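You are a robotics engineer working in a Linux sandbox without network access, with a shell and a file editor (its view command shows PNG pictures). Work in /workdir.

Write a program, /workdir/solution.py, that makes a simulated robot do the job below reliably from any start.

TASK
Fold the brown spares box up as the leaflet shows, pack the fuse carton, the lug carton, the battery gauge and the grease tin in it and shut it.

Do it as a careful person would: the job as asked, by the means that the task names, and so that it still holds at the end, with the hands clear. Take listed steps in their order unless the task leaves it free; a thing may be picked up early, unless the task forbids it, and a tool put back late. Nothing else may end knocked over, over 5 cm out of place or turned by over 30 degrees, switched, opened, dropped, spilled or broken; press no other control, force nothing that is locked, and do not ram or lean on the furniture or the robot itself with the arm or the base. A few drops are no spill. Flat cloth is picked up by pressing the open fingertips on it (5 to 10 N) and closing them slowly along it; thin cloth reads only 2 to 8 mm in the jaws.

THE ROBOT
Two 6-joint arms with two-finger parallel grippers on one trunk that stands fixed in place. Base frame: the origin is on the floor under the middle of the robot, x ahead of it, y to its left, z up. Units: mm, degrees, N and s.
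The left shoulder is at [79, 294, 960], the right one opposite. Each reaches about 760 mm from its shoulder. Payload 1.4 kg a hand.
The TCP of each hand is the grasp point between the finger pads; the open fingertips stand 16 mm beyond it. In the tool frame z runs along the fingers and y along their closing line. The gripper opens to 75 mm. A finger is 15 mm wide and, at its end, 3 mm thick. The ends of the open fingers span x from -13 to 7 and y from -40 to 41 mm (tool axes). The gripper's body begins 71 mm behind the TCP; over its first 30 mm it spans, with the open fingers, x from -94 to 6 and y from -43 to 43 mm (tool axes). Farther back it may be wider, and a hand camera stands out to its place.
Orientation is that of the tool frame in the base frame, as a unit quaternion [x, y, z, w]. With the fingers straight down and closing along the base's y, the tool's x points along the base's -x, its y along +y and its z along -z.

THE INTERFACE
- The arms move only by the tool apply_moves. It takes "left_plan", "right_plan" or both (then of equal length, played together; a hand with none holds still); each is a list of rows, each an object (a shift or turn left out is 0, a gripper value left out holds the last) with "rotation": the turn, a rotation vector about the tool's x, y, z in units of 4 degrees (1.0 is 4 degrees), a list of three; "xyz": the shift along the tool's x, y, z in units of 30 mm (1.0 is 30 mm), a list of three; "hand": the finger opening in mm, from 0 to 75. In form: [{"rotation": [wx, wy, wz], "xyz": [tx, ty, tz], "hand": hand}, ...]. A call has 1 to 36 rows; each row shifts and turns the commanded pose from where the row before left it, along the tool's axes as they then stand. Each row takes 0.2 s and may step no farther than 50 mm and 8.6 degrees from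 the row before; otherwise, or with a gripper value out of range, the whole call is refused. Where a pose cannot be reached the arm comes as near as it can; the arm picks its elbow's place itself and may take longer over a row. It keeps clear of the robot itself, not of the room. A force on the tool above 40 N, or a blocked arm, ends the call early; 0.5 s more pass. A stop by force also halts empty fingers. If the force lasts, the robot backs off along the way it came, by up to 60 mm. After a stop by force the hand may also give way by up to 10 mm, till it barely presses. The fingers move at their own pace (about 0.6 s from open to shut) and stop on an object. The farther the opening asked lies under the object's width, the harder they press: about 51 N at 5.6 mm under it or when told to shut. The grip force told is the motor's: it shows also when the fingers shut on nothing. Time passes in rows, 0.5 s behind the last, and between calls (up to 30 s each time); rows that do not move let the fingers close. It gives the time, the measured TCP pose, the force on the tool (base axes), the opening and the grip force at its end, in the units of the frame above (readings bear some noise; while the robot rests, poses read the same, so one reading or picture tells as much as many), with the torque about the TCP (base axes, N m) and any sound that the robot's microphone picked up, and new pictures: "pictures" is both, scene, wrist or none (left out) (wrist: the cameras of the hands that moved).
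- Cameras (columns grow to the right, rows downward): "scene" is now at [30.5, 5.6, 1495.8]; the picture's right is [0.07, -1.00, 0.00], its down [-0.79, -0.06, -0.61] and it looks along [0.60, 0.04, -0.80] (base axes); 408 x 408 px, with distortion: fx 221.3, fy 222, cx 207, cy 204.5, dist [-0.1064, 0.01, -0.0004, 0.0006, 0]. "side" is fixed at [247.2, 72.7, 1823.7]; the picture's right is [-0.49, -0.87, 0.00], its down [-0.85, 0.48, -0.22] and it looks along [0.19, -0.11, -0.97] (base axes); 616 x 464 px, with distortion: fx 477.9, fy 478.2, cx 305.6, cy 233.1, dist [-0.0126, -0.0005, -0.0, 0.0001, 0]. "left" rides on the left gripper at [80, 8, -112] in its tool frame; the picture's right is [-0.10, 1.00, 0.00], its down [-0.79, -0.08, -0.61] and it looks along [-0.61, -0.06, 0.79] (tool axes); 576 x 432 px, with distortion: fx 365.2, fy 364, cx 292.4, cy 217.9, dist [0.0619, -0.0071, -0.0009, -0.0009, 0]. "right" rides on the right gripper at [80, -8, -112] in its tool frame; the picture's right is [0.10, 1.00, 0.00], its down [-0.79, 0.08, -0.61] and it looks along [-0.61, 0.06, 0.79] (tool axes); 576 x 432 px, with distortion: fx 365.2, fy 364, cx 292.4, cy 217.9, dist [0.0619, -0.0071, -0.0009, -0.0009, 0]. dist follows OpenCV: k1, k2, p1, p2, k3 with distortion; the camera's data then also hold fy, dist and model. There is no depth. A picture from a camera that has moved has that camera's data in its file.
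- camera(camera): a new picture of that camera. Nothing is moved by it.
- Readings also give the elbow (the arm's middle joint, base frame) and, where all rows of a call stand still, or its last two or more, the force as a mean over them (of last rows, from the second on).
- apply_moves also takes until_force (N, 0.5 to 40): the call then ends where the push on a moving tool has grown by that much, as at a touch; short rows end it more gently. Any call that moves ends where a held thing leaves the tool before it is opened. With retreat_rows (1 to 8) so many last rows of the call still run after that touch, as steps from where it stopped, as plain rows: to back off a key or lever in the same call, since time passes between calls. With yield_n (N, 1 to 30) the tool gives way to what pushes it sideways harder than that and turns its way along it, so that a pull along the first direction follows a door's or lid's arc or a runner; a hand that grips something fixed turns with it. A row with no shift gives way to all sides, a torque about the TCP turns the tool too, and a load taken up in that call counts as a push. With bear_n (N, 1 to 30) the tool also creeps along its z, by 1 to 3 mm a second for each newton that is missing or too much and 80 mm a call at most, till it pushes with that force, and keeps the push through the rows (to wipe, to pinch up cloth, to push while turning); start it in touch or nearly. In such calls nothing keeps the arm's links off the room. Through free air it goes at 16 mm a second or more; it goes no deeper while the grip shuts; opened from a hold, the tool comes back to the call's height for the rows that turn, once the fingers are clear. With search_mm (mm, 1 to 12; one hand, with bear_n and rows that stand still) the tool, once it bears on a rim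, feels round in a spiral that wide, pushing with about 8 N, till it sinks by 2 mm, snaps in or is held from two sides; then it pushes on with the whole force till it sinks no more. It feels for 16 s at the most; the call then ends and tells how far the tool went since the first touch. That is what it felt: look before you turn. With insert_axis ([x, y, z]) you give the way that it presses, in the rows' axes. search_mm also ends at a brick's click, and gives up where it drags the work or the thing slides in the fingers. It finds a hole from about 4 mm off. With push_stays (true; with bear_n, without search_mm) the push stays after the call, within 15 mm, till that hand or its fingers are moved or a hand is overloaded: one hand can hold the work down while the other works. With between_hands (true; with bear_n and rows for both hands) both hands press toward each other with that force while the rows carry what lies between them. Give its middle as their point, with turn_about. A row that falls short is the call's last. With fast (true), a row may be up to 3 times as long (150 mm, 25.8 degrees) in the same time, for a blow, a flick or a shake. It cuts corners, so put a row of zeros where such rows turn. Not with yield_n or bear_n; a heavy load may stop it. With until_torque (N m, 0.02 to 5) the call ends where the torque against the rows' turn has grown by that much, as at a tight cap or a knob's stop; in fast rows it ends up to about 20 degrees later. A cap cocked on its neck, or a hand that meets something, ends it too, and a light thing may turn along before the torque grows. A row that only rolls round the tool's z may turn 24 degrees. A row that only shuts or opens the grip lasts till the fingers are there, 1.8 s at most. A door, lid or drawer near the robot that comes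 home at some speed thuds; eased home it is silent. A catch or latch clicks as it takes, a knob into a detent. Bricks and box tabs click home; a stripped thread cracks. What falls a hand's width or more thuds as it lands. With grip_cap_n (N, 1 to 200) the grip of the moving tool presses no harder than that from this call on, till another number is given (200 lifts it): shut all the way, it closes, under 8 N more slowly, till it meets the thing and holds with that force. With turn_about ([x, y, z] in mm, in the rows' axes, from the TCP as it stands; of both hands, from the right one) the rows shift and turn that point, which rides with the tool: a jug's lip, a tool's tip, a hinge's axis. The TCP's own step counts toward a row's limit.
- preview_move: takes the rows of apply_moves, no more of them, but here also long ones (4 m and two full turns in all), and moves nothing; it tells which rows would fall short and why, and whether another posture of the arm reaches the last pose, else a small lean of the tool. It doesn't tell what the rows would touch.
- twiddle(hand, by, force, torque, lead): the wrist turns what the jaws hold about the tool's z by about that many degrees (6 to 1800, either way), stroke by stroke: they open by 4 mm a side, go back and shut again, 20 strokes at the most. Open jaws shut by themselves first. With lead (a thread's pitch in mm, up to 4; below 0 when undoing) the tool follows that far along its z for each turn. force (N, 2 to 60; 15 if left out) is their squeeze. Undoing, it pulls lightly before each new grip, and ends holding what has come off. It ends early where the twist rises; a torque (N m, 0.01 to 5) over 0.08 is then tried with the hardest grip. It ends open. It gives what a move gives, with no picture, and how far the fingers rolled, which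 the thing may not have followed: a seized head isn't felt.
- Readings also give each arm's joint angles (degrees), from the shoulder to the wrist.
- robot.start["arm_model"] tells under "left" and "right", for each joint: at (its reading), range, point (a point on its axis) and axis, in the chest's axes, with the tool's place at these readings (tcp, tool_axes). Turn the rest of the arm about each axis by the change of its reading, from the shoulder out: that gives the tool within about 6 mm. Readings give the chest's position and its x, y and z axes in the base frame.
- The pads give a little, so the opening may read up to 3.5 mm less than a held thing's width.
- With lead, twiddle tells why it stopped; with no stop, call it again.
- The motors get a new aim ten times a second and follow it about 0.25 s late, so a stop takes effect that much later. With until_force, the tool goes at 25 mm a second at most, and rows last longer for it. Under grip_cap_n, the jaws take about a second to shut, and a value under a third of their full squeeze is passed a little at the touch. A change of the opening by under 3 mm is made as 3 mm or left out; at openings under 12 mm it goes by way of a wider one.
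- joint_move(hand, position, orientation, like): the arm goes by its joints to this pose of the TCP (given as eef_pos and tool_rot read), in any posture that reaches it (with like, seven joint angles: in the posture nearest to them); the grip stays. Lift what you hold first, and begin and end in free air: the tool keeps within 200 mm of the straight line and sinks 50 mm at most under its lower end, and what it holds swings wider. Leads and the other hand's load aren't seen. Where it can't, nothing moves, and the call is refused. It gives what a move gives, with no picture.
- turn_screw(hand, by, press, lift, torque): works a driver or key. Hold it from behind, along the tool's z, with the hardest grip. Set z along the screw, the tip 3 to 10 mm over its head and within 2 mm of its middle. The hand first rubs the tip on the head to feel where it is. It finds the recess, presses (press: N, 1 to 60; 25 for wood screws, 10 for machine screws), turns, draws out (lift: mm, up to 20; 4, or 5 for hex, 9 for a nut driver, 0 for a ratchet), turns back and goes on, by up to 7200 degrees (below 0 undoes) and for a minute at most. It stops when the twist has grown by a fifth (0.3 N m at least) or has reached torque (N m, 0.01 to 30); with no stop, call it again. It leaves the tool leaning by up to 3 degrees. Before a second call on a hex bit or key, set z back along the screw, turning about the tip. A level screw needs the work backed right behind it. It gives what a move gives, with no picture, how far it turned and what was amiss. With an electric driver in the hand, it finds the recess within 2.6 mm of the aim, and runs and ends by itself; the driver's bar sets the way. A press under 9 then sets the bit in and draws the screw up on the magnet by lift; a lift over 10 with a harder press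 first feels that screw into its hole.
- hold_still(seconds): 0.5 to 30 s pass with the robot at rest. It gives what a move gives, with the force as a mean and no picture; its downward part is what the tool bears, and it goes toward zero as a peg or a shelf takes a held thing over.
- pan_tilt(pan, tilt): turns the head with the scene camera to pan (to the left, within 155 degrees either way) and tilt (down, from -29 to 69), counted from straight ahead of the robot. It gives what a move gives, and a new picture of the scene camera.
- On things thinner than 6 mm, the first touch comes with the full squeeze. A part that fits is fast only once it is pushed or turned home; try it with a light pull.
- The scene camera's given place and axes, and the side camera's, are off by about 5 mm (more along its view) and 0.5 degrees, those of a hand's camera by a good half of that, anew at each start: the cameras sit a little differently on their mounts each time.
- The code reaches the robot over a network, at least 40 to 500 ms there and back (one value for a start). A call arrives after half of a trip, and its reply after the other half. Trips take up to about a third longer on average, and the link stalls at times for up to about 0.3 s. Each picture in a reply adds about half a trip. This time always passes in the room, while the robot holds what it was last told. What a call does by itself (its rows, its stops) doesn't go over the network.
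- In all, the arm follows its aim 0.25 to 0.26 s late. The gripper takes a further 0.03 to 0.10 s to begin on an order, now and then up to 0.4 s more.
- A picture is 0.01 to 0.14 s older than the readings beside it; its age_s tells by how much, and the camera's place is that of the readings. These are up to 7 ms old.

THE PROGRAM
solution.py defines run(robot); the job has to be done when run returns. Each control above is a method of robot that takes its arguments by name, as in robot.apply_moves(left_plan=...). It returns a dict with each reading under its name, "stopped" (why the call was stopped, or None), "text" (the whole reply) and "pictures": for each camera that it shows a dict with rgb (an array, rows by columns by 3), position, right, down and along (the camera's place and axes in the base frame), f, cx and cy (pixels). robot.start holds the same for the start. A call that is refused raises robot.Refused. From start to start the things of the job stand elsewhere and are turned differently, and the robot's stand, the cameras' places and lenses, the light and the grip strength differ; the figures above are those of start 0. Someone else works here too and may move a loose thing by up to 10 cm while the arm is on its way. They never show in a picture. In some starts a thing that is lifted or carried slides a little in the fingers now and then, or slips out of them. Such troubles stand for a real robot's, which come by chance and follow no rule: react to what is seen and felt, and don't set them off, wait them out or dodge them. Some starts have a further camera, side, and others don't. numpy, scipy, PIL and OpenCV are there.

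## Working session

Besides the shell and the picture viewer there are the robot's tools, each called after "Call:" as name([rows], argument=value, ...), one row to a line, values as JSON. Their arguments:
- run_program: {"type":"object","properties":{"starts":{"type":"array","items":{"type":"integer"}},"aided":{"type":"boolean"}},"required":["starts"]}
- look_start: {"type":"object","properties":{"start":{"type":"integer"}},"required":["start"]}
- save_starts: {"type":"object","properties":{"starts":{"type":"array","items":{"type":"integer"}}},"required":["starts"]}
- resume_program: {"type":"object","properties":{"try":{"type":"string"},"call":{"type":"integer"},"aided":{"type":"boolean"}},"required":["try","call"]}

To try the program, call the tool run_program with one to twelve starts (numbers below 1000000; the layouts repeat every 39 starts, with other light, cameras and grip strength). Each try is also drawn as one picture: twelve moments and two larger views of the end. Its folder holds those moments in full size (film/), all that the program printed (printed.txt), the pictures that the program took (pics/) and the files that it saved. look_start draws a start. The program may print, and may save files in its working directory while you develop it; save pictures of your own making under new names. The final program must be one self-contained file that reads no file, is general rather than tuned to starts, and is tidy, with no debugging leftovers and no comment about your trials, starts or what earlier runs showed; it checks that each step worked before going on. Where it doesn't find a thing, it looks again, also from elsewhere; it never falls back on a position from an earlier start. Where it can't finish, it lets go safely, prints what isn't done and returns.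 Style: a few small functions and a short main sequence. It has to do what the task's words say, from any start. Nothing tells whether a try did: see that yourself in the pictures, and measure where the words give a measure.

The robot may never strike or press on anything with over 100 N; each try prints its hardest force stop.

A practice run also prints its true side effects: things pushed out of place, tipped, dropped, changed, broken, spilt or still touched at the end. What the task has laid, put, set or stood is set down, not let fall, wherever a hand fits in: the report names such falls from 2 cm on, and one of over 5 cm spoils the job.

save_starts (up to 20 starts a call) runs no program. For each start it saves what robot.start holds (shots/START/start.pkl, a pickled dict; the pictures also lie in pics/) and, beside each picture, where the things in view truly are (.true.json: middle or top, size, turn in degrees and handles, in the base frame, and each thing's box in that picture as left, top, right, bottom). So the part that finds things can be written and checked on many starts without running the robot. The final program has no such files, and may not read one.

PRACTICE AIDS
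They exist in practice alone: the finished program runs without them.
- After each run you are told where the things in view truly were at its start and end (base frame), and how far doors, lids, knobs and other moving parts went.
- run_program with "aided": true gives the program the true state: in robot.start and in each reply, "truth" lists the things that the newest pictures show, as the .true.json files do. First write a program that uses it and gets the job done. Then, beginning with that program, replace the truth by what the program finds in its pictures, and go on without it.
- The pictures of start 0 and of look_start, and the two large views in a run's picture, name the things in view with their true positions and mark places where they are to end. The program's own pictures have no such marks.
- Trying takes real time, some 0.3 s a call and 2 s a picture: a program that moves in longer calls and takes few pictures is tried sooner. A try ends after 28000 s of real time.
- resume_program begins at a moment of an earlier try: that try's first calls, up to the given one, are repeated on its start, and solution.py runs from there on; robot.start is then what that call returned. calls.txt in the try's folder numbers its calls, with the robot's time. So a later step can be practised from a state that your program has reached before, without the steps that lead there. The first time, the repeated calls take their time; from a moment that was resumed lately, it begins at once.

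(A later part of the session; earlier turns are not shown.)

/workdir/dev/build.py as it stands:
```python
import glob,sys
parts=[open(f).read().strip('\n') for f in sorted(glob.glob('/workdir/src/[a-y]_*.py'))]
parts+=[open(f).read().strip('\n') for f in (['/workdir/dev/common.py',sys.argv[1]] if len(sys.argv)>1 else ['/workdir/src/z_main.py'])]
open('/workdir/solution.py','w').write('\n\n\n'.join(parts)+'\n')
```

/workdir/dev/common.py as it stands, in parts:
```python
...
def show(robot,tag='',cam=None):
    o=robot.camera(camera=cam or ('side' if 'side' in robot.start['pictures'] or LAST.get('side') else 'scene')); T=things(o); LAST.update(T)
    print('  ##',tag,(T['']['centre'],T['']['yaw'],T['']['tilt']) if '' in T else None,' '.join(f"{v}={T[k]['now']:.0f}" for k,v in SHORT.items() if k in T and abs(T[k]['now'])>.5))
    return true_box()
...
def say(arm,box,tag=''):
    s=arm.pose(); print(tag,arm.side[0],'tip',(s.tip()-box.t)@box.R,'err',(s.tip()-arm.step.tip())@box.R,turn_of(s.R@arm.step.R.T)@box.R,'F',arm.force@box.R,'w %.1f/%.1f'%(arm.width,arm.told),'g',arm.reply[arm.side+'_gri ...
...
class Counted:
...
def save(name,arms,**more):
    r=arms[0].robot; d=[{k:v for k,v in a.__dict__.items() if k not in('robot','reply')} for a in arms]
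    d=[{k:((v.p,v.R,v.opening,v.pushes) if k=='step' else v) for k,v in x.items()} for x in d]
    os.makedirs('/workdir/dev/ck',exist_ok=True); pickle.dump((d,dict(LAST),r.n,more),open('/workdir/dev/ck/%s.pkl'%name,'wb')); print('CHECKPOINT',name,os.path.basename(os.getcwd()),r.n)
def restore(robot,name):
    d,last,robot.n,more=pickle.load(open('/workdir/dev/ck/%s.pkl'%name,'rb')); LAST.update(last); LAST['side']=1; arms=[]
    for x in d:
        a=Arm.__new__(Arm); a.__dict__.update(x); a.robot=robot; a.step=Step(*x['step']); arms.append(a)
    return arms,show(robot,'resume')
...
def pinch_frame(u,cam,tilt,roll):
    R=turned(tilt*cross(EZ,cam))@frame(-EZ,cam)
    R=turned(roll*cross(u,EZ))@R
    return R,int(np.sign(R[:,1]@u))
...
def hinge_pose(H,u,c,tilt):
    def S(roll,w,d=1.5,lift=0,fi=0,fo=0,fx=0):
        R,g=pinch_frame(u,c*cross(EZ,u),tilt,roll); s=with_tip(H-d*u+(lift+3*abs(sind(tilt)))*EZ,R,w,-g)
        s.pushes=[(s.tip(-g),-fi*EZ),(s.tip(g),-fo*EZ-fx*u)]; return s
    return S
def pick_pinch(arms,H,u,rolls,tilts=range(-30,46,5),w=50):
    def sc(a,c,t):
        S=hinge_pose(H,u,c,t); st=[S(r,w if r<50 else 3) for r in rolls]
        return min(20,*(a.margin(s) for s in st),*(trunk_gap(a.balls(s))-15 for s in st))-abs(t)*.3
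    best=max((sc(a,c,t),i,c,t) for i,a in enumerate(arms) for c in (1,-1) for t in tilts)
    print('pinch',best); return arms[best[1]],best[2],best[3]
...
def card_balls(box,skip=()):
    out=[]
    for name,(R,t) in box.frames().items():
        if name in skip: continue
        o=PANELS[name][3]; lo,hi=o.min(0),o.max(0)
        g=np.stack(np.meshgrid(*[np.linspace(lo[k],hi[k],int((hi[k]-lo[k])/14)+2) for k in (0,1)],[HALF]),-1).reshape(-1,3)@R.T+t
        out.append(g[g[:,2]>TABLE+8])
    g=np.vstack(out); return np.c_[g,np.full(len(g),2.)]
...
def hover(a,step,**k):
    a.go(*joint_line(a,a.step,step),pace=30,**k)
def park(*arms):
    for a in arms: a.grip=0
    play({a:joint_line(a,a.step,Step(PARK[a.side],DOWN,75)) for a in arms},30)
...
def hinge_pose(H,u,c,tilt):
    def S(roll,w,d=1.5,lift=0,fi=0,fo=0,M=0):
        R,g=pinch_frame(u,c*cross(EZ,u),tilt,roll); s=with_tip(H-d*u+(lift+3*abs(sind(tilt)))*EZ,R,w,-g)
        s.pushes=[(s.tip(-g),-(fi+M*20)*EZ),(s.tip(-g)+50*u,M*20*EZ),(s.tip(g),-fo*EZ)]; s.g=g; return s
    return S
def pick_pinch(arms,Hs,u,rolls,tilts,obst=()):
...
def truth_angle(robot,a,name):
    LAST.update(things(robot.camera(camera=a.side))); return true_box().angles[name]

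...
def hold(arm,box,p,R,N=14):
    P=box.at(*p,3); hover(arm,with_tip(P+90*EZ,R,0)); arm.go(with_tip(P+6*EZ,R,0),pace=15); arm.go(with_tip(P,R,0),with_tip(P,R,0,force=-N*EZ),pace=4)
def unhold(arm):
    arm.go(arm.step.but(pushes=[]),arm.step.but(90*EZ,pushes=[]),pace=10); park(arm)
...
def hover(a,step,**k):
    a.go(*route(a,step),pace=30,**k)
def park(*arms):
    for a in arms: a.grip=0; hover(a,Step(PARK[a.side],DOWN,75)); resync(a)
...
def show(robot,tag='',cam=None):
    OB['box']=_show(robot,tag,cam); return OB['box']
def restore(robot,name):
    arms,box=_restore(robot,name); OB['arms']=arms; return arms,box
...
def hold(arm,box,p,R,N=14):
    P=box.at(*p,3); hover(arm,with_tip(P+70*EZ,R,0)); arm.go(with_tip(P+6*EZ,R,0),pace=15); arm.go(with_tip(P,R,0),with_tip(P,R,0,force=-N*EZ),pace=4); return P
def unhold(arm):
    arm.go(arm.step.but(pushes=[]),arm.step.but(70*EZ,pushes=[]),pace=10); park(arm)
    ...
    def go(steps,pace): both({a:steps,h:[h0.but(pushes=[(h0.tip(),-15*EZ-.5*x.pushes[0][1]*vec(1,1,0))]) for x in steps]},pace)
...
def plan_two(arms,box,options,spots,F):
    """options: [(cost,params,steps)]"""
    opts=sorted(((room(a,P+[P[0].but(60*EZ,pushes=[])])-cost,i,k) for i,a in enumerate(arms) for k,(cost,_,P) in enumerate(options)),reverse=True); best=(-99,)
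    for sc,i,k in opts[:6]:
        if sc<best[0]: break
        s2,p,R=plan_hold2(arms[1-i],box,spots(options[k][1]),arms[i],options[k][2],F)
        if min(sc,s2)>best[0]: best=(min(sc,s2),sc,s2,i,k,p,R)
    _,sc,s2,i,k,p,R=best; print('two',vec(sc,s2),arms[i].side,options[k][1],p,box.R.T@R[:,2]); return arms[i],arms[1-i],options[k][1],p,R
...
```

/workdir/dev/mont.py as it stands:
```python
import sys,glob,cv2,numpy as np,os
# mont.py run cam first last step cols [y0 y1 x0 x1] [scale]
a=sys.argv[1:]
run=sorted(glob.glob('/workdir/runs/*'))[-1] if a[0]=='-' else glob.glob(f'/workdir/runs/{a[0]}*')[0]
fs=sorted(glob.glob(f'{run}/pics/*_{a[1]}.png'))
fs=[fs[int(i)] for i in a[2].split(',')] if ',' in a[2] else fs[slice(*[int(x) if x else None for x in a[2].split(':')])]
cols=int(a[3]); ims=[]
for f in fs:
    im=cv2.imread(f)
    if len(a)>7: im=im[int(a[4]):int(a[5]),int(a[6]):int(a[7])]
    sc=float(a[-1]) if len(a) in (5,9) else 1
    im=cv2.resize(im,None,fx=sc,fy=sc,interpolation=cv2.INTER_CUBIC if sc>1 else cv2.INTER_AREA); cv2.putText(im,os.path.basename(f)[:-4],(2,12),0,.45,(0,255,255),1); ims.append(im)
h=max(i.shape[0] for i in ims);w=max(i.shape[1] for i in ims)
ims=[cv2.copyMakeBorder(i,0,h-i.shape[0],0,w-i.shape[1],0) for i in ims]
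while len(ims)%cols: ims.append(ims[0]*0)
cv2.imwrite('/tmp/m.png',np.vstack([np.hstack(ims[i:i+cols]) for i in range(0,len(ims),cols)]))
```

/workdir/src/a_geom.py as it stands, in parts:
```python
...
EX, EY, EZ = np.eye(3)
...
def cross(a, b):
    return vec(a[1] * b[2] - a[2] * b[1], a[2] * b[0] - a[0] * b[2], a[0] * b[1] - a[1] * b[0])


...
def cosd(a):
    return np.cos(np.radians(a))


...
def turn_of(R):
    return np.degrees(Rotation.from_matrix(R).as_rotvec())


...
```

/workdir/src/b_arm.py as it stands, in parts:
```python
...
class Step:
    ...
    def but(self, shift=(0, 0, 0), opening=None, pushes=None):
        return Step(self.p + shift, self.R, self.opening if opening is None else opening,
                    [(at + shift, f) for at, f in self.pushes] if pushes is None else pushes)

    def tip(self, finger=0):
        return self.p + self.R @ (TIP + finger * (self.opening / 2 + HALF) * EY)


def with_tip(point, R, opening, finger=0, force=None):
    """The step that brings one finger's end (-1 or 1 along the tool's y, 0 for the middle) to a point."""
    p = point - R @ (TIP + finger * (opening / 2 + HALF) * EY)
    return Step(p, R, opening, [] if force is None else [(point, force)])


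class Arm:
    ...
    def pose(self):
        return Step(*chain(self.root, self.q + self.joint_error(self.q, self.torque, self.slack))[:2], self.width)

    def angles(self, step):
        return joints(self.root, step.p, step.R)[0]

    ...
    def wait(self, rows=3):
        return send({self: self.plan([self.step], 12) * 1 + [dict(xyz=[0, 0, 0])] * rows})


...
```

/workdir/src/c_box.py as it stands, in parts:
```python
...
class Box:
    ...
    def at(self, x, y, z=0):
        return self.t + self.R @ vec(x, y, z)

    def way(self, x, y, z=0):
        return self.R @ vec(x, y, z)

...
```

View /workdir/start0/pics/000_scene.png

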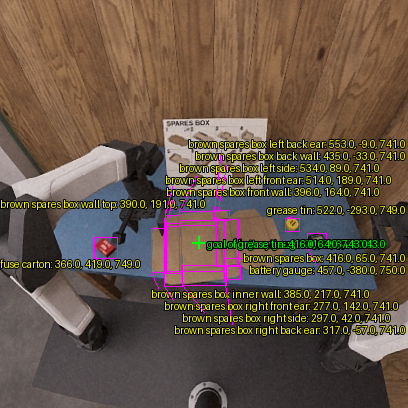

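```bash
cd /workdir/dev; cat > pl.py <<'E'
import numpy as np
from scipy.optimize import fsolve
s,c=lambda a:np.sin(np.radians(a)),lambda a:np.cos(np.radians(a))
K=.013
def law(p,rest): return min(p-rest,.34*p+12)
def pts(a,d):
    A=np.cumsum(a); L=[48.2,6.7,d]; return np.cumsum([[0,0]]+[[-l*c(x),l*s(x)] for l,x in zip(L,A)],0)
for r0 in (20,35):
  for fr in (0,20):
    x=np.array([1,1,1.]); print('r0',r0,'fr',fr)
    for psi in range(r0+10,240,20):
        d=46.6 if psi<80 else np.interp(psi,(80,110),(46.6,28))
        el=10 if psi<80 else min(10,90-psi+min(fr,max(psi-90,0)))
        def f(x):
            a=[x[0],x[1],psi-x[0]-x[1]]; P=pts(a,d); F=x[2]*np.array([c(el),s(el)])
            return [ (-(P[3]-P[i])[0]*F[1]+(P[3]-P[i])[1]*F[0])/1000-K*law(a[i],(0,0,r0)[i]) for i in range(3)]
        x=fsolve(f,x); a=[x[0],x[1],psi-x[0]-x[1]]
        print(psi,np.round(a),'C',np.round(pts(a,d)[3]),'edge',np.round(pts(a,46.6)[3]),'F',np.round(x[2]*np.array([c(el),s(el)]),1))
E
python3 pl.py
```

```text
r0 20 fr 0
30 [ 4.  3. 23.] C [-95.  28.] edge [-95.  28.] F [1.2 0.2]
50 [13.  9. 28.] C [-83.  49.] edge [-83.  49.] F [2.6 0.5]
70 [25. 13. 32.] C [-65.  68.] edge [-65.  68.] F [3.3 0.6]
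90 [41. 15. 34.] C [-40.  78.] edge [-40.  84.] F [4.3 0. ]
110 [59. 17. 34.] C [-17.  74.] edge [-10.  92.] F [ 6.1 -2.2]
130 [65. 27. 38.] C [-2. 72.] edge [10. 86.] F [ 6.3 -5.3]
150 [70. 38. 42.] C [10. 66.] edge [26. 75.] F [ 5.3 -9.2]
170 [95. 33. 42.] C [36. 58.] edge [54. 61.] F [  2.  -11.1]
190 [119.  28.  43.] C [57. 41.] edge [75. 38.] F [ -2.1 -11.8]
210 [143.  23.  43.] C [69. 17.] edge [85.  7.] F [ -6.4 -11. ]
230 [167.  19.  44.] C [ 72. -11.] edge [ 84. -25.] F [-10.4  -8.7]
r0 20 fr 20
30 [ 4.  3. 23.] C [-95.  28.] edge [-95.  28.] F [1.2 0.2]
50 [13.  9. 28.] C [-83.  49.] edge [-83.  49.] F [2.6 0.5]
70 [25. 13. 32.] C [-65.  68.] edge [-65.  68.] F [3.3 0.6]
90 [41. 15. 34.] C [-40.  78.] edge [-40.  84.] F [4.3 0. ]
110 [64. 15. 32.] C [-13.  76.] edge [-7. 94.] F [5.8 0. ]
130 [79. 17. 34.] C [10. 75.] edge [21. 90.] F [ 6.4 -2.3]
150 [90. 24. 36.] C [27. 68.] edge [43. 78.] F [ 6.1 -5.1]
170 [96. 35. 39.] C [37. 58.] edge [55. 61.] F [ 4.8 -8.3]
190 [99. 48. 44.] C [40. 47.] edge [59. 43.] F [  2.1 -11.8]
210 [122.  44.  44.] C [57. 28.] edge [73. 19.] F [ -2.2 -12.5]
230 [146.  40.  45.] C [65.  5.] edge [77. -9.] F [ -6.7 -11.7]
r0 35 fr 0
45 [ 4.  3. 38.] C [-88.  37.] edge [-88.  37.] F [1.  0.2]
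65 [13.  9. 43.] C [-73.  55.] edge [-73.  55.] F [2.4 0.4]
85 [24. 14. 47.] C [-53.  67.] edge [-53.  70.] F [3.7 0.3]
105 [39. 16. 49.] C [-33.  66.] edge [-29.  81.] F [ 5.8 -1.5]
125 [37. 33. 55.] C [-25.  58.] edge [-14.  74.] F [ 7.8 -5.4]
145 [62. 27. 56.] C [ 0. 65.] edge [16. 76.] F [ 5.8 -8.3]
165 [87. 22. 56.] C [27. 62.] edge [45. 67.] F [  2.8 -10.4]
185 [109.  20.  56.] C [48. 48.] edge [67. 47.] F [ -1.  -11.5]
205 [132.  18.  55.] C [63. 27.] edge [80. 20.] F [ -5.2 -11.1]
225 [150.  18.  56.] C [68.  5.] edge [81. -8.] F [-9.6 -9.6]
r0 35 fr 20
45 [ 4.  3. 38.] C [-88.  37.] edge [-88.  37.] F [1.  0.2]
65 [13.  9. 43.] C [-73.  55.] edge [-73.  55.] F [2.4 0.4]
85 [24. 14. 47.] C [-53.  67.] edge [-53.  70.] F [3.7 0.3]
105 [44. 14. 47.] C [-30.  69.] edge [-26.  84.] F [5.1 0. ]
125 [61. 16. 48.] C [-9. 72.] edge [ 2. 87.] F [ 6.1 -1.6]
145 [73. 21. 51.] C [10. 69.] edge [25. 80.] F [ 6.3 -4.4]
165 [67. 42. 57.] C [10. 58.] edge [28. 63.] F [ 6.2 -8.9]
185 [91. 37. 57.] C [33. 51.] edge [51. 49.] F [  3.  -11.1]
205 [115.  32.  58.] C [51. 35.] edge [68. 28.] F [ -1.1 -12.2]
225 [139.  28.  58.] C [63. 13.] edge [76.  0.] F [ -5.5 -11.8]/workdir/dev/pl.py:17: RuntimeWarning: The iteration is not making good progress, as measured by the 
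 improvement from the last ten iterations.
  x=fsolve(f,x); a=[x[0],x[1],psi-x[0]-x[1]]
/workdir/dev/pl.py:17: RuntimeWarning: The iteration is not making good progress, as measured by the 
 improvement from the last five Jacobian evaluations.
  x=fsolve(f,x); a=[x[0],x[1],psi-x[0]-x[1]]
```

```bash
cd /workdir/dev; cat >> common.py <<'E'
# ---- context 5
def settle(a,pushes):
    """Take the measured pose as the aim and exert these pushes there."""
    s=a.pose(); s.opening=a.step.opening; s.pushes=pushes(s); a.step=s.but(pushes=a.step.pushes); return s
def pinch_up(robot,arms,box,name,Hbs,U,W,K,stop,rolls=(10,22,34,45),skip=()):
    obst=[(card_balls(box,[name,*skip]),-4)]
    a,k,c,t=pick_pinch(arms,[box.at(*h,3) for h in Hbs],box.way(*U),((-4,65),(rolls[-1],45)),(0,-12,12),obst); Hb=Hbs[k]
    mk=lambda b:hinge_pose(b.at(*Hb,3),b.way(*U),c,t); S=mk(box); hover(a,S(-3,75,d=14,lift=60))
    M=lambda phi:K*min(phi,.34*phi+12)
    for n in range(6):
        box=show(robot,'',a.side); S=mk(box); u=box.way(*U); rest=box.angles[name]; ax=cross(u,EZ)
        if rest>stop: break
        w0=W*cosd(rest)+9; r0=-np.degrees(np.arcsin(3/w0))
        a.go(S(r0,w0,d=4,lift=30),S(r0,w0,d=4,lift=6),pace=15); a.go(S(r0,w0,d=4),S(r0,w0,d=4,fi=8,fo=7),pace=4)
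        p=a.pose(); g=a.step.g; e=turn_of(p.R@a.step.R.T)@ax; d=(box.at(*Hb)-p.tip(-g))@u; dz=p.tip(-g)[2]-a.step.tip(-g)[2]; r0+=e
        log=['e%.1f d%.1f dz%.1f'%(e,d,dz)]
        a.go(S(r0,w0,d=d,lift=dz,fi=12,fo=4),pace=4); log.append('e%.1f'%(turn_of(a.pose().R@a.step.R.T)@ax))
        a.grip=14; a.go(S(r0,w0-9,d=d-3,lift=dz,fi=12,fo=4),pace=3); a.wait(); log.append('e%.1f'%(turn_of(a.pose().R@a.step.R.T)@ax))
        for roll in rolls:
            d=np.clip((box.at(*Hb)-a.pose().tip(-g))@u,-5,12)
            log.append('d%.1f w%.1f g%.0f'%(d,a.width,a.reply[a.side+'_gripper_force']))
            a.go(S(roll,a.width,d=d,lift=dz,fi=15,M=M(roll+8+rest)*.8),pace=6); log.append('| %d:%.0f'%(roll,truth_angle(robot,a,name)))
            if a.width<20: break
        print('  ',*log,'w%.1f'%a.width)
        a.go(S(min(roll,10),a.width,d=d,fi=4),pace=12); a.grip=0; a.go(a.step.but(3*EZ,opening=min(75,w0+8),pushes=[])); a.go(S(-3,75,d=14,lift=60),pace=20)
    park(a); return show(robot,'end')
ROLL=[(-118,4,25,0,0,0),(-97,6,25,0,1,0),(-85,25,25,0,2.5,.5),(-65,45,25,0,3.3,.5),(-43,62,22,20,4.5,0),(-16,74,15,40,5.8,-.5),(8,77,10,45,6.4,-2.3),(27,70,10,48,6,-5),(34,58,8,48,4.5,-8),(35,46,5,46,2,-10),(31,35,3,38,0,-9),(22,26,0,24,0,-4),(10,22,0,10,0,0)]
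def roll_front(robot,arms,box):
    def path(box,c,tilt,x):
        out=[]
        for y,z,lean,w,fy,fz in ROLL:
            R,g=pinch_frame(box.way(0,-1),c*box.way(1,0),tilt,-lean); out.append(with_tip(box.at(x,y-76.5,z),R,w,-g,force=box.way(0,fy,fz)))
        return out
    a,h,k,p,R=plan_two(arms,box,[(abs(t)*.15+abs(x)*.1,(c,t,x),path(box,c,t,x)[::2]) for c in (1,-1) for t in (0,15,-15) for x in (0,-25,25)],lambda k:[(x,y) for y in (45,100,160) for x in (0,50,-50)],-15*EZ)
    hold(h,box,p,R,15); box=show(robot,'held'); P=path(box,*k); hover(a,P[0].but(50*EZ)); a.go(P[0].but(5*EZ)); a.go(P[0],pace=4)
    for i,s in enumerate(P[1:]):
        a.go(s,pace=6); say(a,box,'t%d'%(i+1)); show(robot)
    a.grip=200; a.wait(); say(a,box,'shut'); show(robot); a.grip=0; a.go(a.step.but(opening=25,pushes=[])); a.wait(); a.go(a.step.but(60*EZ)); park(a); unhold(h)
    return show(robot,'end')
E
cat > t12.py <<'E'
def trial(robot):
    arms,box=restore(robot,'ears')
    box=pinch_up(robot,arms,box,'inner',[(0,-131.4),(15,-131.4),(-15,-131.4)],(0,-1),46.6,.013,18,rolls=(10,22,34)); save('inner',arms)
    if box.angles['inner']>15: box=roll_front(robot,arms,box); save('front',arms)
E
python3 build.py t12.py
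```

```text
(no output)
```

Call:
resume_program(try="029_start1", call=293, aided=true)

```text
start 1: the program ran to its end; ended at 806 s after 90 calls; force stops 0; side effects: none; picture: runs/037_start1/film.png
truly, at the start (base frame, mm): brown spares box middle [319.0, 90.0, 741.0], turned 176.0 degrees; fuse carton middle [310.0, 347.0, 749.0], turned -131.0 degrees; brown spares box inside top [319.0, 88.0, 743.0], turned 176.0 degrees; lug carton middle [359.0, 444.0, 750.0], turned -39.0 degrees; battery gauge middle [385.0, -407.0, 750.0], turned -174.0 degrees; grease tin middle [508.0, -290.0, 749.0], turned -113.0 degrees; brown spares box lid middle [305.0, -106.0, 741.0], turned to 0.0 degrees (shut 90.0, open 0.0); brown spares box lid flap middle [298.0, -196.0, 741.0], turned to 0.0 degrees (shut 90.0, open 0.0); brown spares box left lid wing middle [414.0, -117.0, 741.0], turned to 0.0 degrees (shut 90.0, open 0.0); brown spares box back wall middle [311.0, -10.0, 741.0], turned to -0.0 degrees (shut 90.0, open 0.0); brown spares box right lid wing middle [194.0, -101.0, 741.0], turned to 0.0 degrees (shut 90.0, open 0.0); brown spares box front wall middle [326.0, 191.0, 741.0], turned to -0.0 degrees (shut 90.0, open 0.0); brown spares box wall top middle [328.0, 218.0, 741.0], turned to -0.0 degrees (shut 90.0, open 0.0); brown spares box right front ear middle [206.0, 201.0, 741.0], turned to -0.0 degrees (shut 90.0, open 0.0); brown spares box inner wall middle [330.0, 245.0, 741.0], turned to 0.0 degrees (shut 90.0, open 0.0); brown spares box left back ear middle [432.0, -18.0, 741.0], turned to 0.0 degrees (shut 90.0, open 0.0)
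truly, at the end (base frame, mm): brown spares box middle [402.0, 15.0, 741.0], turned 179.0 degrees; fuse carton middle [310.0, 347.0, 749.0], turned -131.0 degrees; brown spares box inside top [402.0, 13.0, 743.0], turned 179.0 degrees; lug carton middle [359.0, 444.0, 750.0], turned -39.0 degrees; battery gauge middle [385.0, -407.0, 750.0], turned -174.0 degrees; grease tin middle [508.0, -290.0, 749.0], turned -113.0 degrees; brown spares box lid flap middle [396.0, -272.0, 742.0], turned to 0.4 degrees (shut 90.0, open 0.0); brown spares box right lid wing middle [287.0, -182.0, 742.0], turned to 0.4 degrees (shut 90.0, open 0.0); brown spares box lid middle [398.0, -181.0, 742.0], turned to -0.1 degrees (shut 90.0, open 0.0); brown spares box inner wall middle [404.0, 122.0, 809.0], turned to 42.0 degrees (shut 90.0, open 0.0); brown spares box wall top middle [404.0, 122.0, 783.0], turned to 1.4 degrees (shut 90.0, open 0.0); brown spares box right front ear middle [331.0, 94.0, 771.0], turned to 81.4 degrees (shut 90.0, open 0.0); brown spares box left lid wing middle [508.0, -187.0, 742.0], turned to 0.4 degrees (shut 90.0, open 0.0); brown spares box front wall middle [404.0, 106.0, 761.0], turned to 53.2 degrees (shut 90.0, open 0.0); brown spares box right back ear middle [325.0, -61.0, 770.0], turned to 80.5 degrees (shut 90.0, open 0.0); brown spares box back wall middle [400.0, -86.0, 742.0], turned to 0.1 degrees (shut 90.0, open 0.0)
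truly, parts that move: brown spares box lid turns from 90 (shut) to 0 (open) degrees: 0 at the start, -0.1 to 0 on the way, -0.1 at the end; brown spares box lid flap turns from 90 (shut) to 0 (open) degrees: 0 at the start, 0 to 0.5 on the way, 0.4 at the end; brown spares box left lid wing turns from 90 (shut) to 0 (open) degrees: 0 at the start, 0 to 0.4 on the way, 0.4 at the end; brown spares box back wall turns from 90 (shut) to 0 (open) degrees: -0 at the start, -0 to 0.2 on the way, 0.1 at the end; brown spares box right lid wing turns from 90 (shut) to 0 (open) degrees: 0 at the start, 0 to 0.5 on the way, 0.4 at the end; brown spares box front wall turns from 90 (shut) to 0 (open) degrees: -0 at the start, -0.3 to 94.6 on the way, 53.2 at the end; brown spares box wall top turns from 90 (shut) to 0 (open) degrees: -0 at the start, -1.5 to 14.2 on the way, 1.4 at the end; brown spares box right front ear turns from 90 (shut) to 0 (open) degrees: -0 at the start, -0 to 123.4 on the way, 81.4 at the end
```

```bash
/workdir/dev/p 230
```

```text
  ## resume ([402.0, 5.0, 742.0], 179.0, 0) rfe=81 rbe=81
pinch 9.2 left (1, 1, 12)
  ##  ([402.0, 5.0, 742.0], 179.0, 0) rfe=81 lfe=72 rbe=81 lbe=78 rs=83 ls=74
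   e0.4 d4.3 dz0.9 e0.2 e0.2 d2.7 w48.6 g14 | 10:9 d3.4 w48.1 g11 | 22:15 d3.8 w47.8 g10 | 34:28 w47.1
  ##  ([402.0, 12.0, 742.0], 179.0, 0) iw=8 wt=-2 rfe=81 lfe=72 rbe=81 lbe=78 rs=83 ls=74
   e0.6 d1.8 dz0.8 e0.2 e-0.1 d-1.0 w45.6 g12 | 10:20 d-1.9 w43.9 g11 | 22:29 d-1.3 w43.5 g10 | 34:40 w42.3
  ##  ([402.0, 14.0, 742.0], 179.0, 0) iw=17 rfe=81 lfe=72 rbe=81 lbe=78 rs=83 ls=74
   e0.7 d1.9 dz0.6 e0.2 e-0.1 d-0.5 w43.9 g11 | 10:30 d-1.0 w42.3 g11 | 22:39 d-0.3 w42.0 g9 | 34:51 w41.0
   !! 338 stopped in row 11 (left hand): the held thing left the tool; the commanded pose is now the measured one stopped in row 11 (left hand): the held thing left the tool; the commanded pose is now the measured one
  ##  ([402.0, 15.0, 742.0], 179.0, 0) iw=24 wt=1 rfe=81 lfe=72 rbe=81 lbe=78 rs=83 ls=74
  ## end ([402.0, 15.0, 742.0], 179.0, 0) iw=24 wt=1 rfe=81 rbe=81
CHECKPOINT inner 037_start1 343
two [25.  23.5] left (1, 0, 0) (0, 45) [-0.3 -0.  -1. ]
  ## held ([402.0, 15.0, 741.0], 179.0, 0) wt=1 rfe=81 lfe=72 lbe=78 rs=83 ls=74
t1 l tip [   0.6 -172.2    2.2] err [ 0.6  2.6 -3.2] [ 0.6 -0.1 -0.3] F [-1.9 -1.9 -1.7] w 0.0/0.0 g 40.4 
  ##  ([402.0, 15.0, 741.0], 179.0, 0) iw=24 wt=1 rfe=81 lfe=72 lbe=78 rs=83 ls=74
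t2 l tip [   0.7 -160.6   23.4] err [ 0.7  2.2 -0.9] [ 0.7 -0.4  0. ] F [ 0.1 -2.1 -1.2] w 0.0/0.0 g 41.2 
  ##  ([402.0, 15.0, 741.0], 179.0, 0) iw=36 wt=6 fw=6 rfe=81 lfe=72 lbe=78 rs=83 ls=74
t3 l tip [   1.  -140.1   43.1] err [ 1.   2.8 -1.3] [ 0.8 -0.6 -0. ] F [ 0.6 -4.  -1.3] w 0.0/0.0 g 40.2 
  ##  ([402.0, 15.0, 741.0], 179.0, 0) iw=49 wt=12 fw=15 rfe=81 lfe=72 lbe=78 rs=83 ls=74
t4 l tip [   1.5 -123.2   60.1] err [1.5 7.  2.4] [ 1.3 -0.4 -0.1] F [ 0.1 -2.8 -0.3] w 19.7/20.0 g 0.0 
  ##  ([402.0, 15.0, 741.0], 179.0, 0) iw=52 wt=12 fw=40 rfe=81 lfe=72 lbe=78 rs=83 ls=74
t5 l tip [  0.8 -91.1  72.2] err [ 0.8 22.1  3.8] [ 4.2 -0.3 -0.7] F [ 3.1 -3.   1. ] w 39.6/40.0 g 0.0 
  ##  ([402.0, 15.0, 741.0], 179.0, 0) iw=40 wt=7 fw=79 rfe=87 lfe=86 lbe=78 rs=81 ls=74
t6 l tip [  0.8 -73.3  70.1] err [ 0.8 18.8 -2.7] [ 3.5 -0.2 -0.3] F [ 3.  -4.4  1.4] w 43.4/43.8 g 0.1 
  ##  ([402.0, 15.0, 741.0], 179.0, 0) iw=41 wt=8 fw=92 rfe=101 lfe=96 lbe=78 rs=81 ls=74
t7 l tip [  0.9 -64.2  62.1] err [ 0.9 10.4 -3.5] [ 2.  -0.1 -0.2] F [ 3.  -5.   3.4] w 47.1/47.2 g 0.0 
  ##  ([402.0, 15.0, 741.0], 179.0, 0) iw=53 wt=14 fw=94 rfe=121 lfe=105 lbe=78 rs=80 ls=74
t8 l tip [ -0.  -62.7  58.5] err [-0.   5.   4.1] [ 1.1 -0.1 -0.3] F [ 1.9 -5.1  9.3] w 47.1/47.2 g 0.0 
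  ##  ([402.0, 15.0, 741.0], 179.0, 0) iw=60 wt=14 fw=95 rfe=123 lfe=107 lbe=78 rs=80 ls=75
t9 l tip [ -0.8 -62.6  56.2] err [-0.8  3.3 12.4] [ 1.4 -0.5 -0.3] F [ 1.6 -3.5 15.8] w 47.3/47.2 g 0.0 
  ##  ([402.0, 15.0, 741.0], 179.0, 0) iw=66 wt=14 fw=94 rfe=121 lfe=108 lbe=78 rs=79 ls=76
t10 l tip [ -0.8 -58.2  53.9] err [-0.8  7.7 20. ] [ 2.6 -0.4 -0.3] F [ 1.  -1.6 16.8] w 38.1/38.0 g 0.2 
  ##  ([402.0, 15.0, 741.0], 179.0, 0) iw=73 wt=13 fw=94 rfe=117 lfe=109 lbe=78 rs=79 ls=78
t11 l tip [ -1.  -60.6  53. ] err [-1.   7.4 27. ] [ 2.4 -0.3 -0.2] F [ 2.1 -1.8 14.7] w 26.2/24.0 g 8.6 
  ##  ([402.0, 15.0, 741.0], 179.0, 0) iw=77 wt=12 fw=94 rfe=113 lfe=109 lbe=78 rs=79 ls=79
t12 l tip [ -0.6 -67.   52.8] err [-0.6  6.  30.8] [ 1.9  0.1 -0.3] F [-1.5  0.4 12.3] w 11.2/10.0 g 6.7 
  ##  ([402.0, 15.0, 741.0], 179.0, 0) iw=77 wt=13 fw=93 rfe=106 lfe=105 lbe=78 rs=79 ls=79
shut l tip [ -0.5 -69.   55. ] err [-0.5  4.  33. ] [ 1.7  0.4 -0.5] F [-1.8 -0.3 12. ] w 0.0/0.0 g 37.7 
  ##  ([402.0, 15.0, 741.0], 179.0, 0) iw=68 wt=9 fw=92 rfe=101 lfe=101 lbe=78 rs=79 ls=79
  ## end ([402.0, 15.0, 741.0], 179.0, 0) iw=42 wt=1 fw=53 rfe=81 rbe=80
CHECKPOINT front 037_start1 383
```

```bash
cd /workdir; ls runs/037_start1/pics | tail -22 | tr '\n' ' '; python3 dev/mont.py - side -11:-2 3 130 270 230 400 3
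```

```text
417_side.json 417_side.png 419_side.json 419_side.png 421_side.json 421_side.png 423_side.json 423_side.png 426_side.json 426_side.png 428_side.json 428_side.png 430_side.json 430_side.png 432_side.json 432_side.png 434_side.json 434_side.png 436_side.json 436_side.png 443_side.json 443_side.png 
```

View /tmp/m.png

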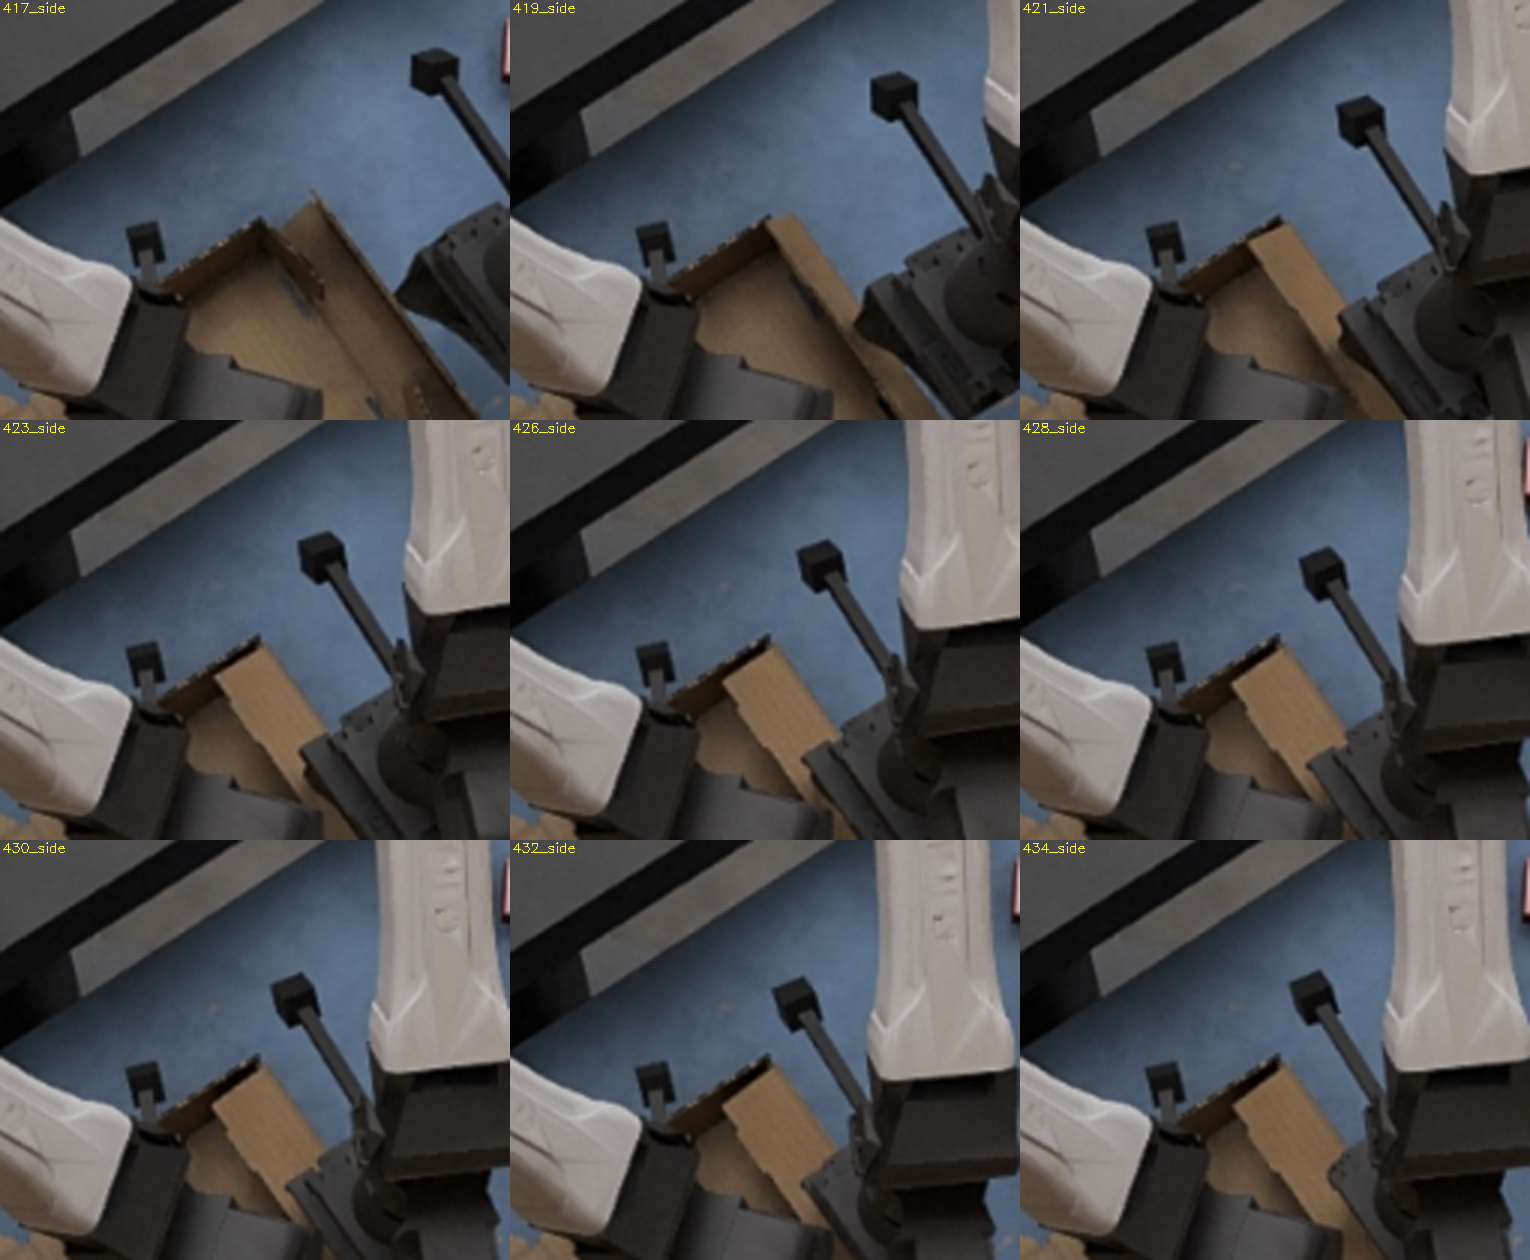

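```bash
cd /workdir
for r in 026 024 027; do echo == $r; grep -v '^$' runs/${r}_start1/printed.txt | cut -c1-190 | head -40; done
```

```text
== 026
  ## resume ([341.0, 74.0, 742.0], 140.0, 0) rfe=-14 rbe=-14 lbe=-15 rs=85
ears 26.5 left
hold 1.2 (30, 35) [ 0.1 -0.5 -0.9]
   !! 191 None right hand out of reach, approached as far as the arm can: row 5 (row 5: the arm would meet the robot's body; short by 15.0 mm and 3.0 degrees) | stop
  ## held ([342.0, 74.0, 741.0], 139.0, 0) rfe=-14 lfe=-14 rbe=-14 lbe=-15 rs=85 ls=84
pushed l tip [ 91.7 -42.3  33.8] err [29.9 12.9  3.8] [ 2.2 -6.4 -0.4] F [-0.5 -1.6 -0.4] w 0.0/0.0 g 40.9 stops so far: 1, the hardest at 40 N
  ##  ([342.0, 72.0, 741.0], 139.0, 0) iw=1 wt=1 rfe=1 rbe=-14 lbe=-15 rs=119 ls=84
  ## off ([344.0, 73.0, 741.0], 138.0, 0) iw=1 wt=1 rbe=-14 lbe=-15 rs=128 ls=84
pushed l tip [-93.5 -35.9  38.8] err [-31.7  19.4   8.8] [ 2.7  5.9 -2.8] F [ 1.8 -0.5  0.7] w 0.0/0.0 g 40.4 stops so far: 1, the hardest at 40 N
  ##  ([344.0, 73.0, 741.0], 138.0, 0) iw=1 wt=1 rbe=-14 lbe=-15 rs=85 ls=101
  ## off ([344.0, 76.0, 741.0], 140.0, 0) iw=1 lfe=1 rbe=-14 lbe=-15 rs=85 ls=85
   !! 204 None right hand out of reach, approached as far as the arm can: row 1 (row 1: the arm would meet the robot's body; short by 6.0 mm and 1.0 degrees) | stops
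ears 6.37219906627999 right
hold 12.8 (0, -35) [-0.1  0.7 -0.7]
  ## held ([389.0, -16.0, 742.0], 142.0, 0) iw=1 rfe=-2 lfe=1 rbe=-14 lbe=-15 rs=82 ls=79
pushed r tip [ 81.2 114.9  27.9] err [19.4 59.6 -2.1] [15.5 -4.7 -1.4] F [-0.4  9.7  8. ] w 1.5/3.0 g 0.0 stops so far: 1, the hardest at 40 N
  ##  ([398.0, -14.0, 742.0], 147.0, 1) iw=1 fw=1 rfe=-18 lfe=1 rbe=18 rs=103 bw=-2 lid=2
  ## off ([398.0, -14.0, 742.0], 147.0, 1) fw=1 rfe=-5 lfe=1 rbe=2 rs=85 bw=-1
pushed r tip [-83.1  80.6   3.6] err [-21.4  25.3 -26.4] [ 6.2  2.4 -0.4] F [1.2 4.8 3.1] w 2.0/3.0 g 0.0 stops so far: 1, the hardest at 40 N
  ##  ([418.0, -5.0, 741.0], 158.0, 0) rfe=-5 lbe=68 rs=85 ls=92
  ## off ([418.0, -5.0, 742.0], 158.0, 0) rfe=-5 rbe=2 lbe=33 rs=85
  ## end ([418.0, -5.0, 742.0], 158.0, 0) rfe=-5 rbe=2 lbe=33
CHECKPOINT ears 026_start1 223
== 024
  ## resume ([352.0, 26.0, 742.0], 136.0, 0) 
pinch 24.0 right (2, -1, 0)
  ##  ([352.0, 26.0, 742.0], 136.0, 0) 
   d4.1 w51.7 g13 | 10:14 e-0.0 d5.4 w51.0 g10 | 22:1 e-0.3 w12.4
  ##  ([352.0, 25.0, 741.0], 136.0, 0) ls=1
   d3.0 w49.1 g13 | 10:2 e0.3 d-4.9 w29.4 g0 | 22:2 e0.2 w0.0
  ##  ([343.0, 36.0, 742.0], 136.0, 0) ls=2
   d3.9 w49.8 g11 | 10:2 e0.7 d-3.3 w32.5 g0 | 22:1 e-0.1 w0.0
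  ##  ([340.0, 50.0, 741.0], 137.0, 0) ls=1
   d3.7 w50.2 g11 | 10:2 e0.1 w12.4
  ##  ([343.0, 49.0, 742.0], 137.0, 0) ls=2
   d2.1 w48.3 g13 | 10:16 e0.4 d2.7 w47.8 g10 | 22:26 e0.4 d1.2 w44.4 g10 | 34:38 e0.2 d2.0 w44.2 g10 | 45:49 e0.6 w44.0
   !! 75 stopped in row 12 (right hand): the held thing left the tool; the commanded pose is now the measured one stops so far: 1, the hardest at 40 N | stopped in row 12 (right hand): the h
  ##  ([341.0, 52.0, 741.0], 137.0, 0) ls=16
   d1.6 w45.9 g9 | 10:31 e0.2 d0.4 w43.4 g11 | 22:43 e0.2 d1.4 w43.0 g10 | 34:55 e-0.5 d2.3 w42.3 g14 | 45:67 e0.1 w41.5
  ##  ([341.0, 52.0, 741.0], 137.0, 0) ls=34
   d-0.3 w16.5 g5 | 10:96 e-2.3 w2.6
twist 9.3 right (0, -1, 15)
  ##  ([341.0, 56.0, 742.0], 137.0, 0) ls=52
  twist 120 121.1 e0.7 2.0 [ 3.1 -0.8  1.6]
  twist 140 140.5 e0.5 2.0 [ 3.5 -0.7  1.1]
  twist 155 150.4 e-2.1 2.7 [ 4.7 -1.2  2.9]
  ## end ([345.0, 60.0, 742.0], 138.0, 0) lbe=-15
CHECKPOINT side1 024_start1 122
pinch 2.8 right (1, 1, 12)
  ##  ([345.0, 60.0, 742.0], 138.0, 0) lfe=-14 ls=85
   d-3.6 w46.2 g11 | 10:12 e-0.3 d-3.5 w45.7 g10 | 22:24 e-0.4 d-4.4 w43.5 g13 | 34:35 e-0.9 d-3.9 w43.5 g13 | 45:48 e0.3 w43.5
  ##  ([338.0, 75.0, 742.0], 141.0, 0) lfe=-14 rs=16 ls=85
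   d-2.2 w44.4 g14 | 10:29 e0.3 d-2.8 w44.0 g12 | 22:41 e-0.2 d-2.2 w43.5 g9 | 34:54 e-0.1 d-2.0 w42.7 g12 | 45:66 e0.7 w42.3
  ##  ([337.0, 76.0, 741.0], 141.0, 0) lfe=-14 rs=33 ls=85
   d-3.0 w2.6 g23 | 10:96 e-1.3 w2.6
  ##  ([339.0, 75.0, 741.0], 140.0, 0) lfe=-14 rs=52 ls=85
twist 6.8 right (1, 1, 15)
  ##  ([339.0, 75.0, 741.0], 140.0, 0) lfe=-14 rs=52 ls=85
  twist 120 120.6 e1.0 2.0 [ 0.5  2.  -1.4]
  twist 140 139.3 e0.0 2.0 [-0.4  1.7 -1. ]
  twist 155 150.4 e-1.3 2.7 [ 0.2 -2.2  0.6]
  ## end ([341.0, 74.0, 742.0], 140.0, 0) rfe=-14 rbe=-14 lbe=-15 rs=85
CHECKPOINT side2 024_start1 187
== 027
  ## resume ([341.0, 74.0, 742.0], 140.0, 0) rfe=-14 rbe=-14 lbe=-15 rs=85
drag 375.0 25.0 22.0 [ -50. -160.    3.] [-50. 150.   3.]
   !! 190 stopped in row 9 (right hand): the force on the tool passed its limit at 40 N (the readings are from after the stop); the commanded pose is now the measured one stops so far: 2, th
dragged l tip [ -47.3 -156.     1.8] err [ 2.7  4.  -1.2] [ 1.  -0.7 -0.1] F [-4.7 -0.2  5. ] w 0.0/0.0 g 40.6 stops so far: 2, the hardest at 40 N
dragged r tip [-41.8 150.7   2.2] err [ 8.2  0.7 -0.8] [ 0.1 -2.4 -0.1] F [ 5.6 -0.5  7.7] w 0.0/0.0 g 0.1 stops so far: 2, the hardest at 40 N
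  ## dragged ([406.0, 14.0, 742.0], 176.0, 0) rfe=-14 rbe=-14
CHECKPOINT dr2 027_start1 195
('front ear', 1) (np.float64(0.9607643583301524), 15, -1)
hold 25.0 (0, 200) [ 0.  0. -1.]
  ## held ([406.0, 14.0, 742.0], 176.0, 0) rbe=-14 lbe=-15 rs=84 ls=84
grip l tip [ 101.2 -100.5   14.1] err [-3.7  1.  -0.4] [ 0.1  1.  -1.5] F [ 0.1 -1.9  2. ] w 2.0/0.0 g 53.0 stops so far: 2, the hardest at 40 N
tw30 l tip [ 81.3 -97.7  16.2] err [-2.3  0.7 -0.6] [ 0.   0.5 -0.3] F [ 2.1 -0.9  0.8] w 2.0/0.0 g 52.5 stops so far: 2, the hardest at 40 N
  ##  ([406.0, 14.0, 742.0], 176.0, 0) rfe=30 rs=84
tw70 l tip [ 70.5 -82.9  17.5] err [-0.4  0.3 -0.6] [ 0.   0.2 -0.3] F [ 2.8 -0.7  0. ] w 2.0/0.0 g 53.1 stops so far: 2, the hardest at 40 N
  ##  ([406.0, 14.0, 742.0], 176.0, 0) rfe=70 rs=84
tw110 l tip [ 70.8 -63.3  18. ] err [-0.   0.1 -0.1] [ 0.   0.2 -1. ] F [ 2.3 -2.2  0. ] w 2.0/0.0 g 53.5 stops so far: 2, the hardest at 40 N
  ##  ([406.0, 14.0, 743.0], 176.0, 0) rfe=111 rs=83 bw=-1 lid=1
tw150 l tip [ 84.1 -48.9  15.9] err [ 0.6 -0.7 -0.9] [-0.3 -0.1 -0.9] F [-3.   1.2 -1.8] w 2.0/0.0 g 53.1 stops so far: 2, the hardest at 40 N
  ##  ([406.0, 14.0, 743.0], 176.0, 0) rfe=151 rs=84 bw=-1 lid=1
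  ## end ([406.0, 14.0, 742.0], 176.0, 0) rfe=82 rbe=-14
('front ear', -1) (-99,)
Traceback (most recent call last):
  File "solution.py", line 698, in run
    try: trial(Counted(robot))
         ~~~~~^^^^^^^^^^^^^^^^
  File "solution.py", line 955, in trial
    box=ear_twist(robot,arms,box,s,f)
  File "solution.py", line 936, in ear_twist
    print(name,best); _,l,c=best
                      ^^^^^
ValueError: not enough values to unpack (expected 3, got 1)
```

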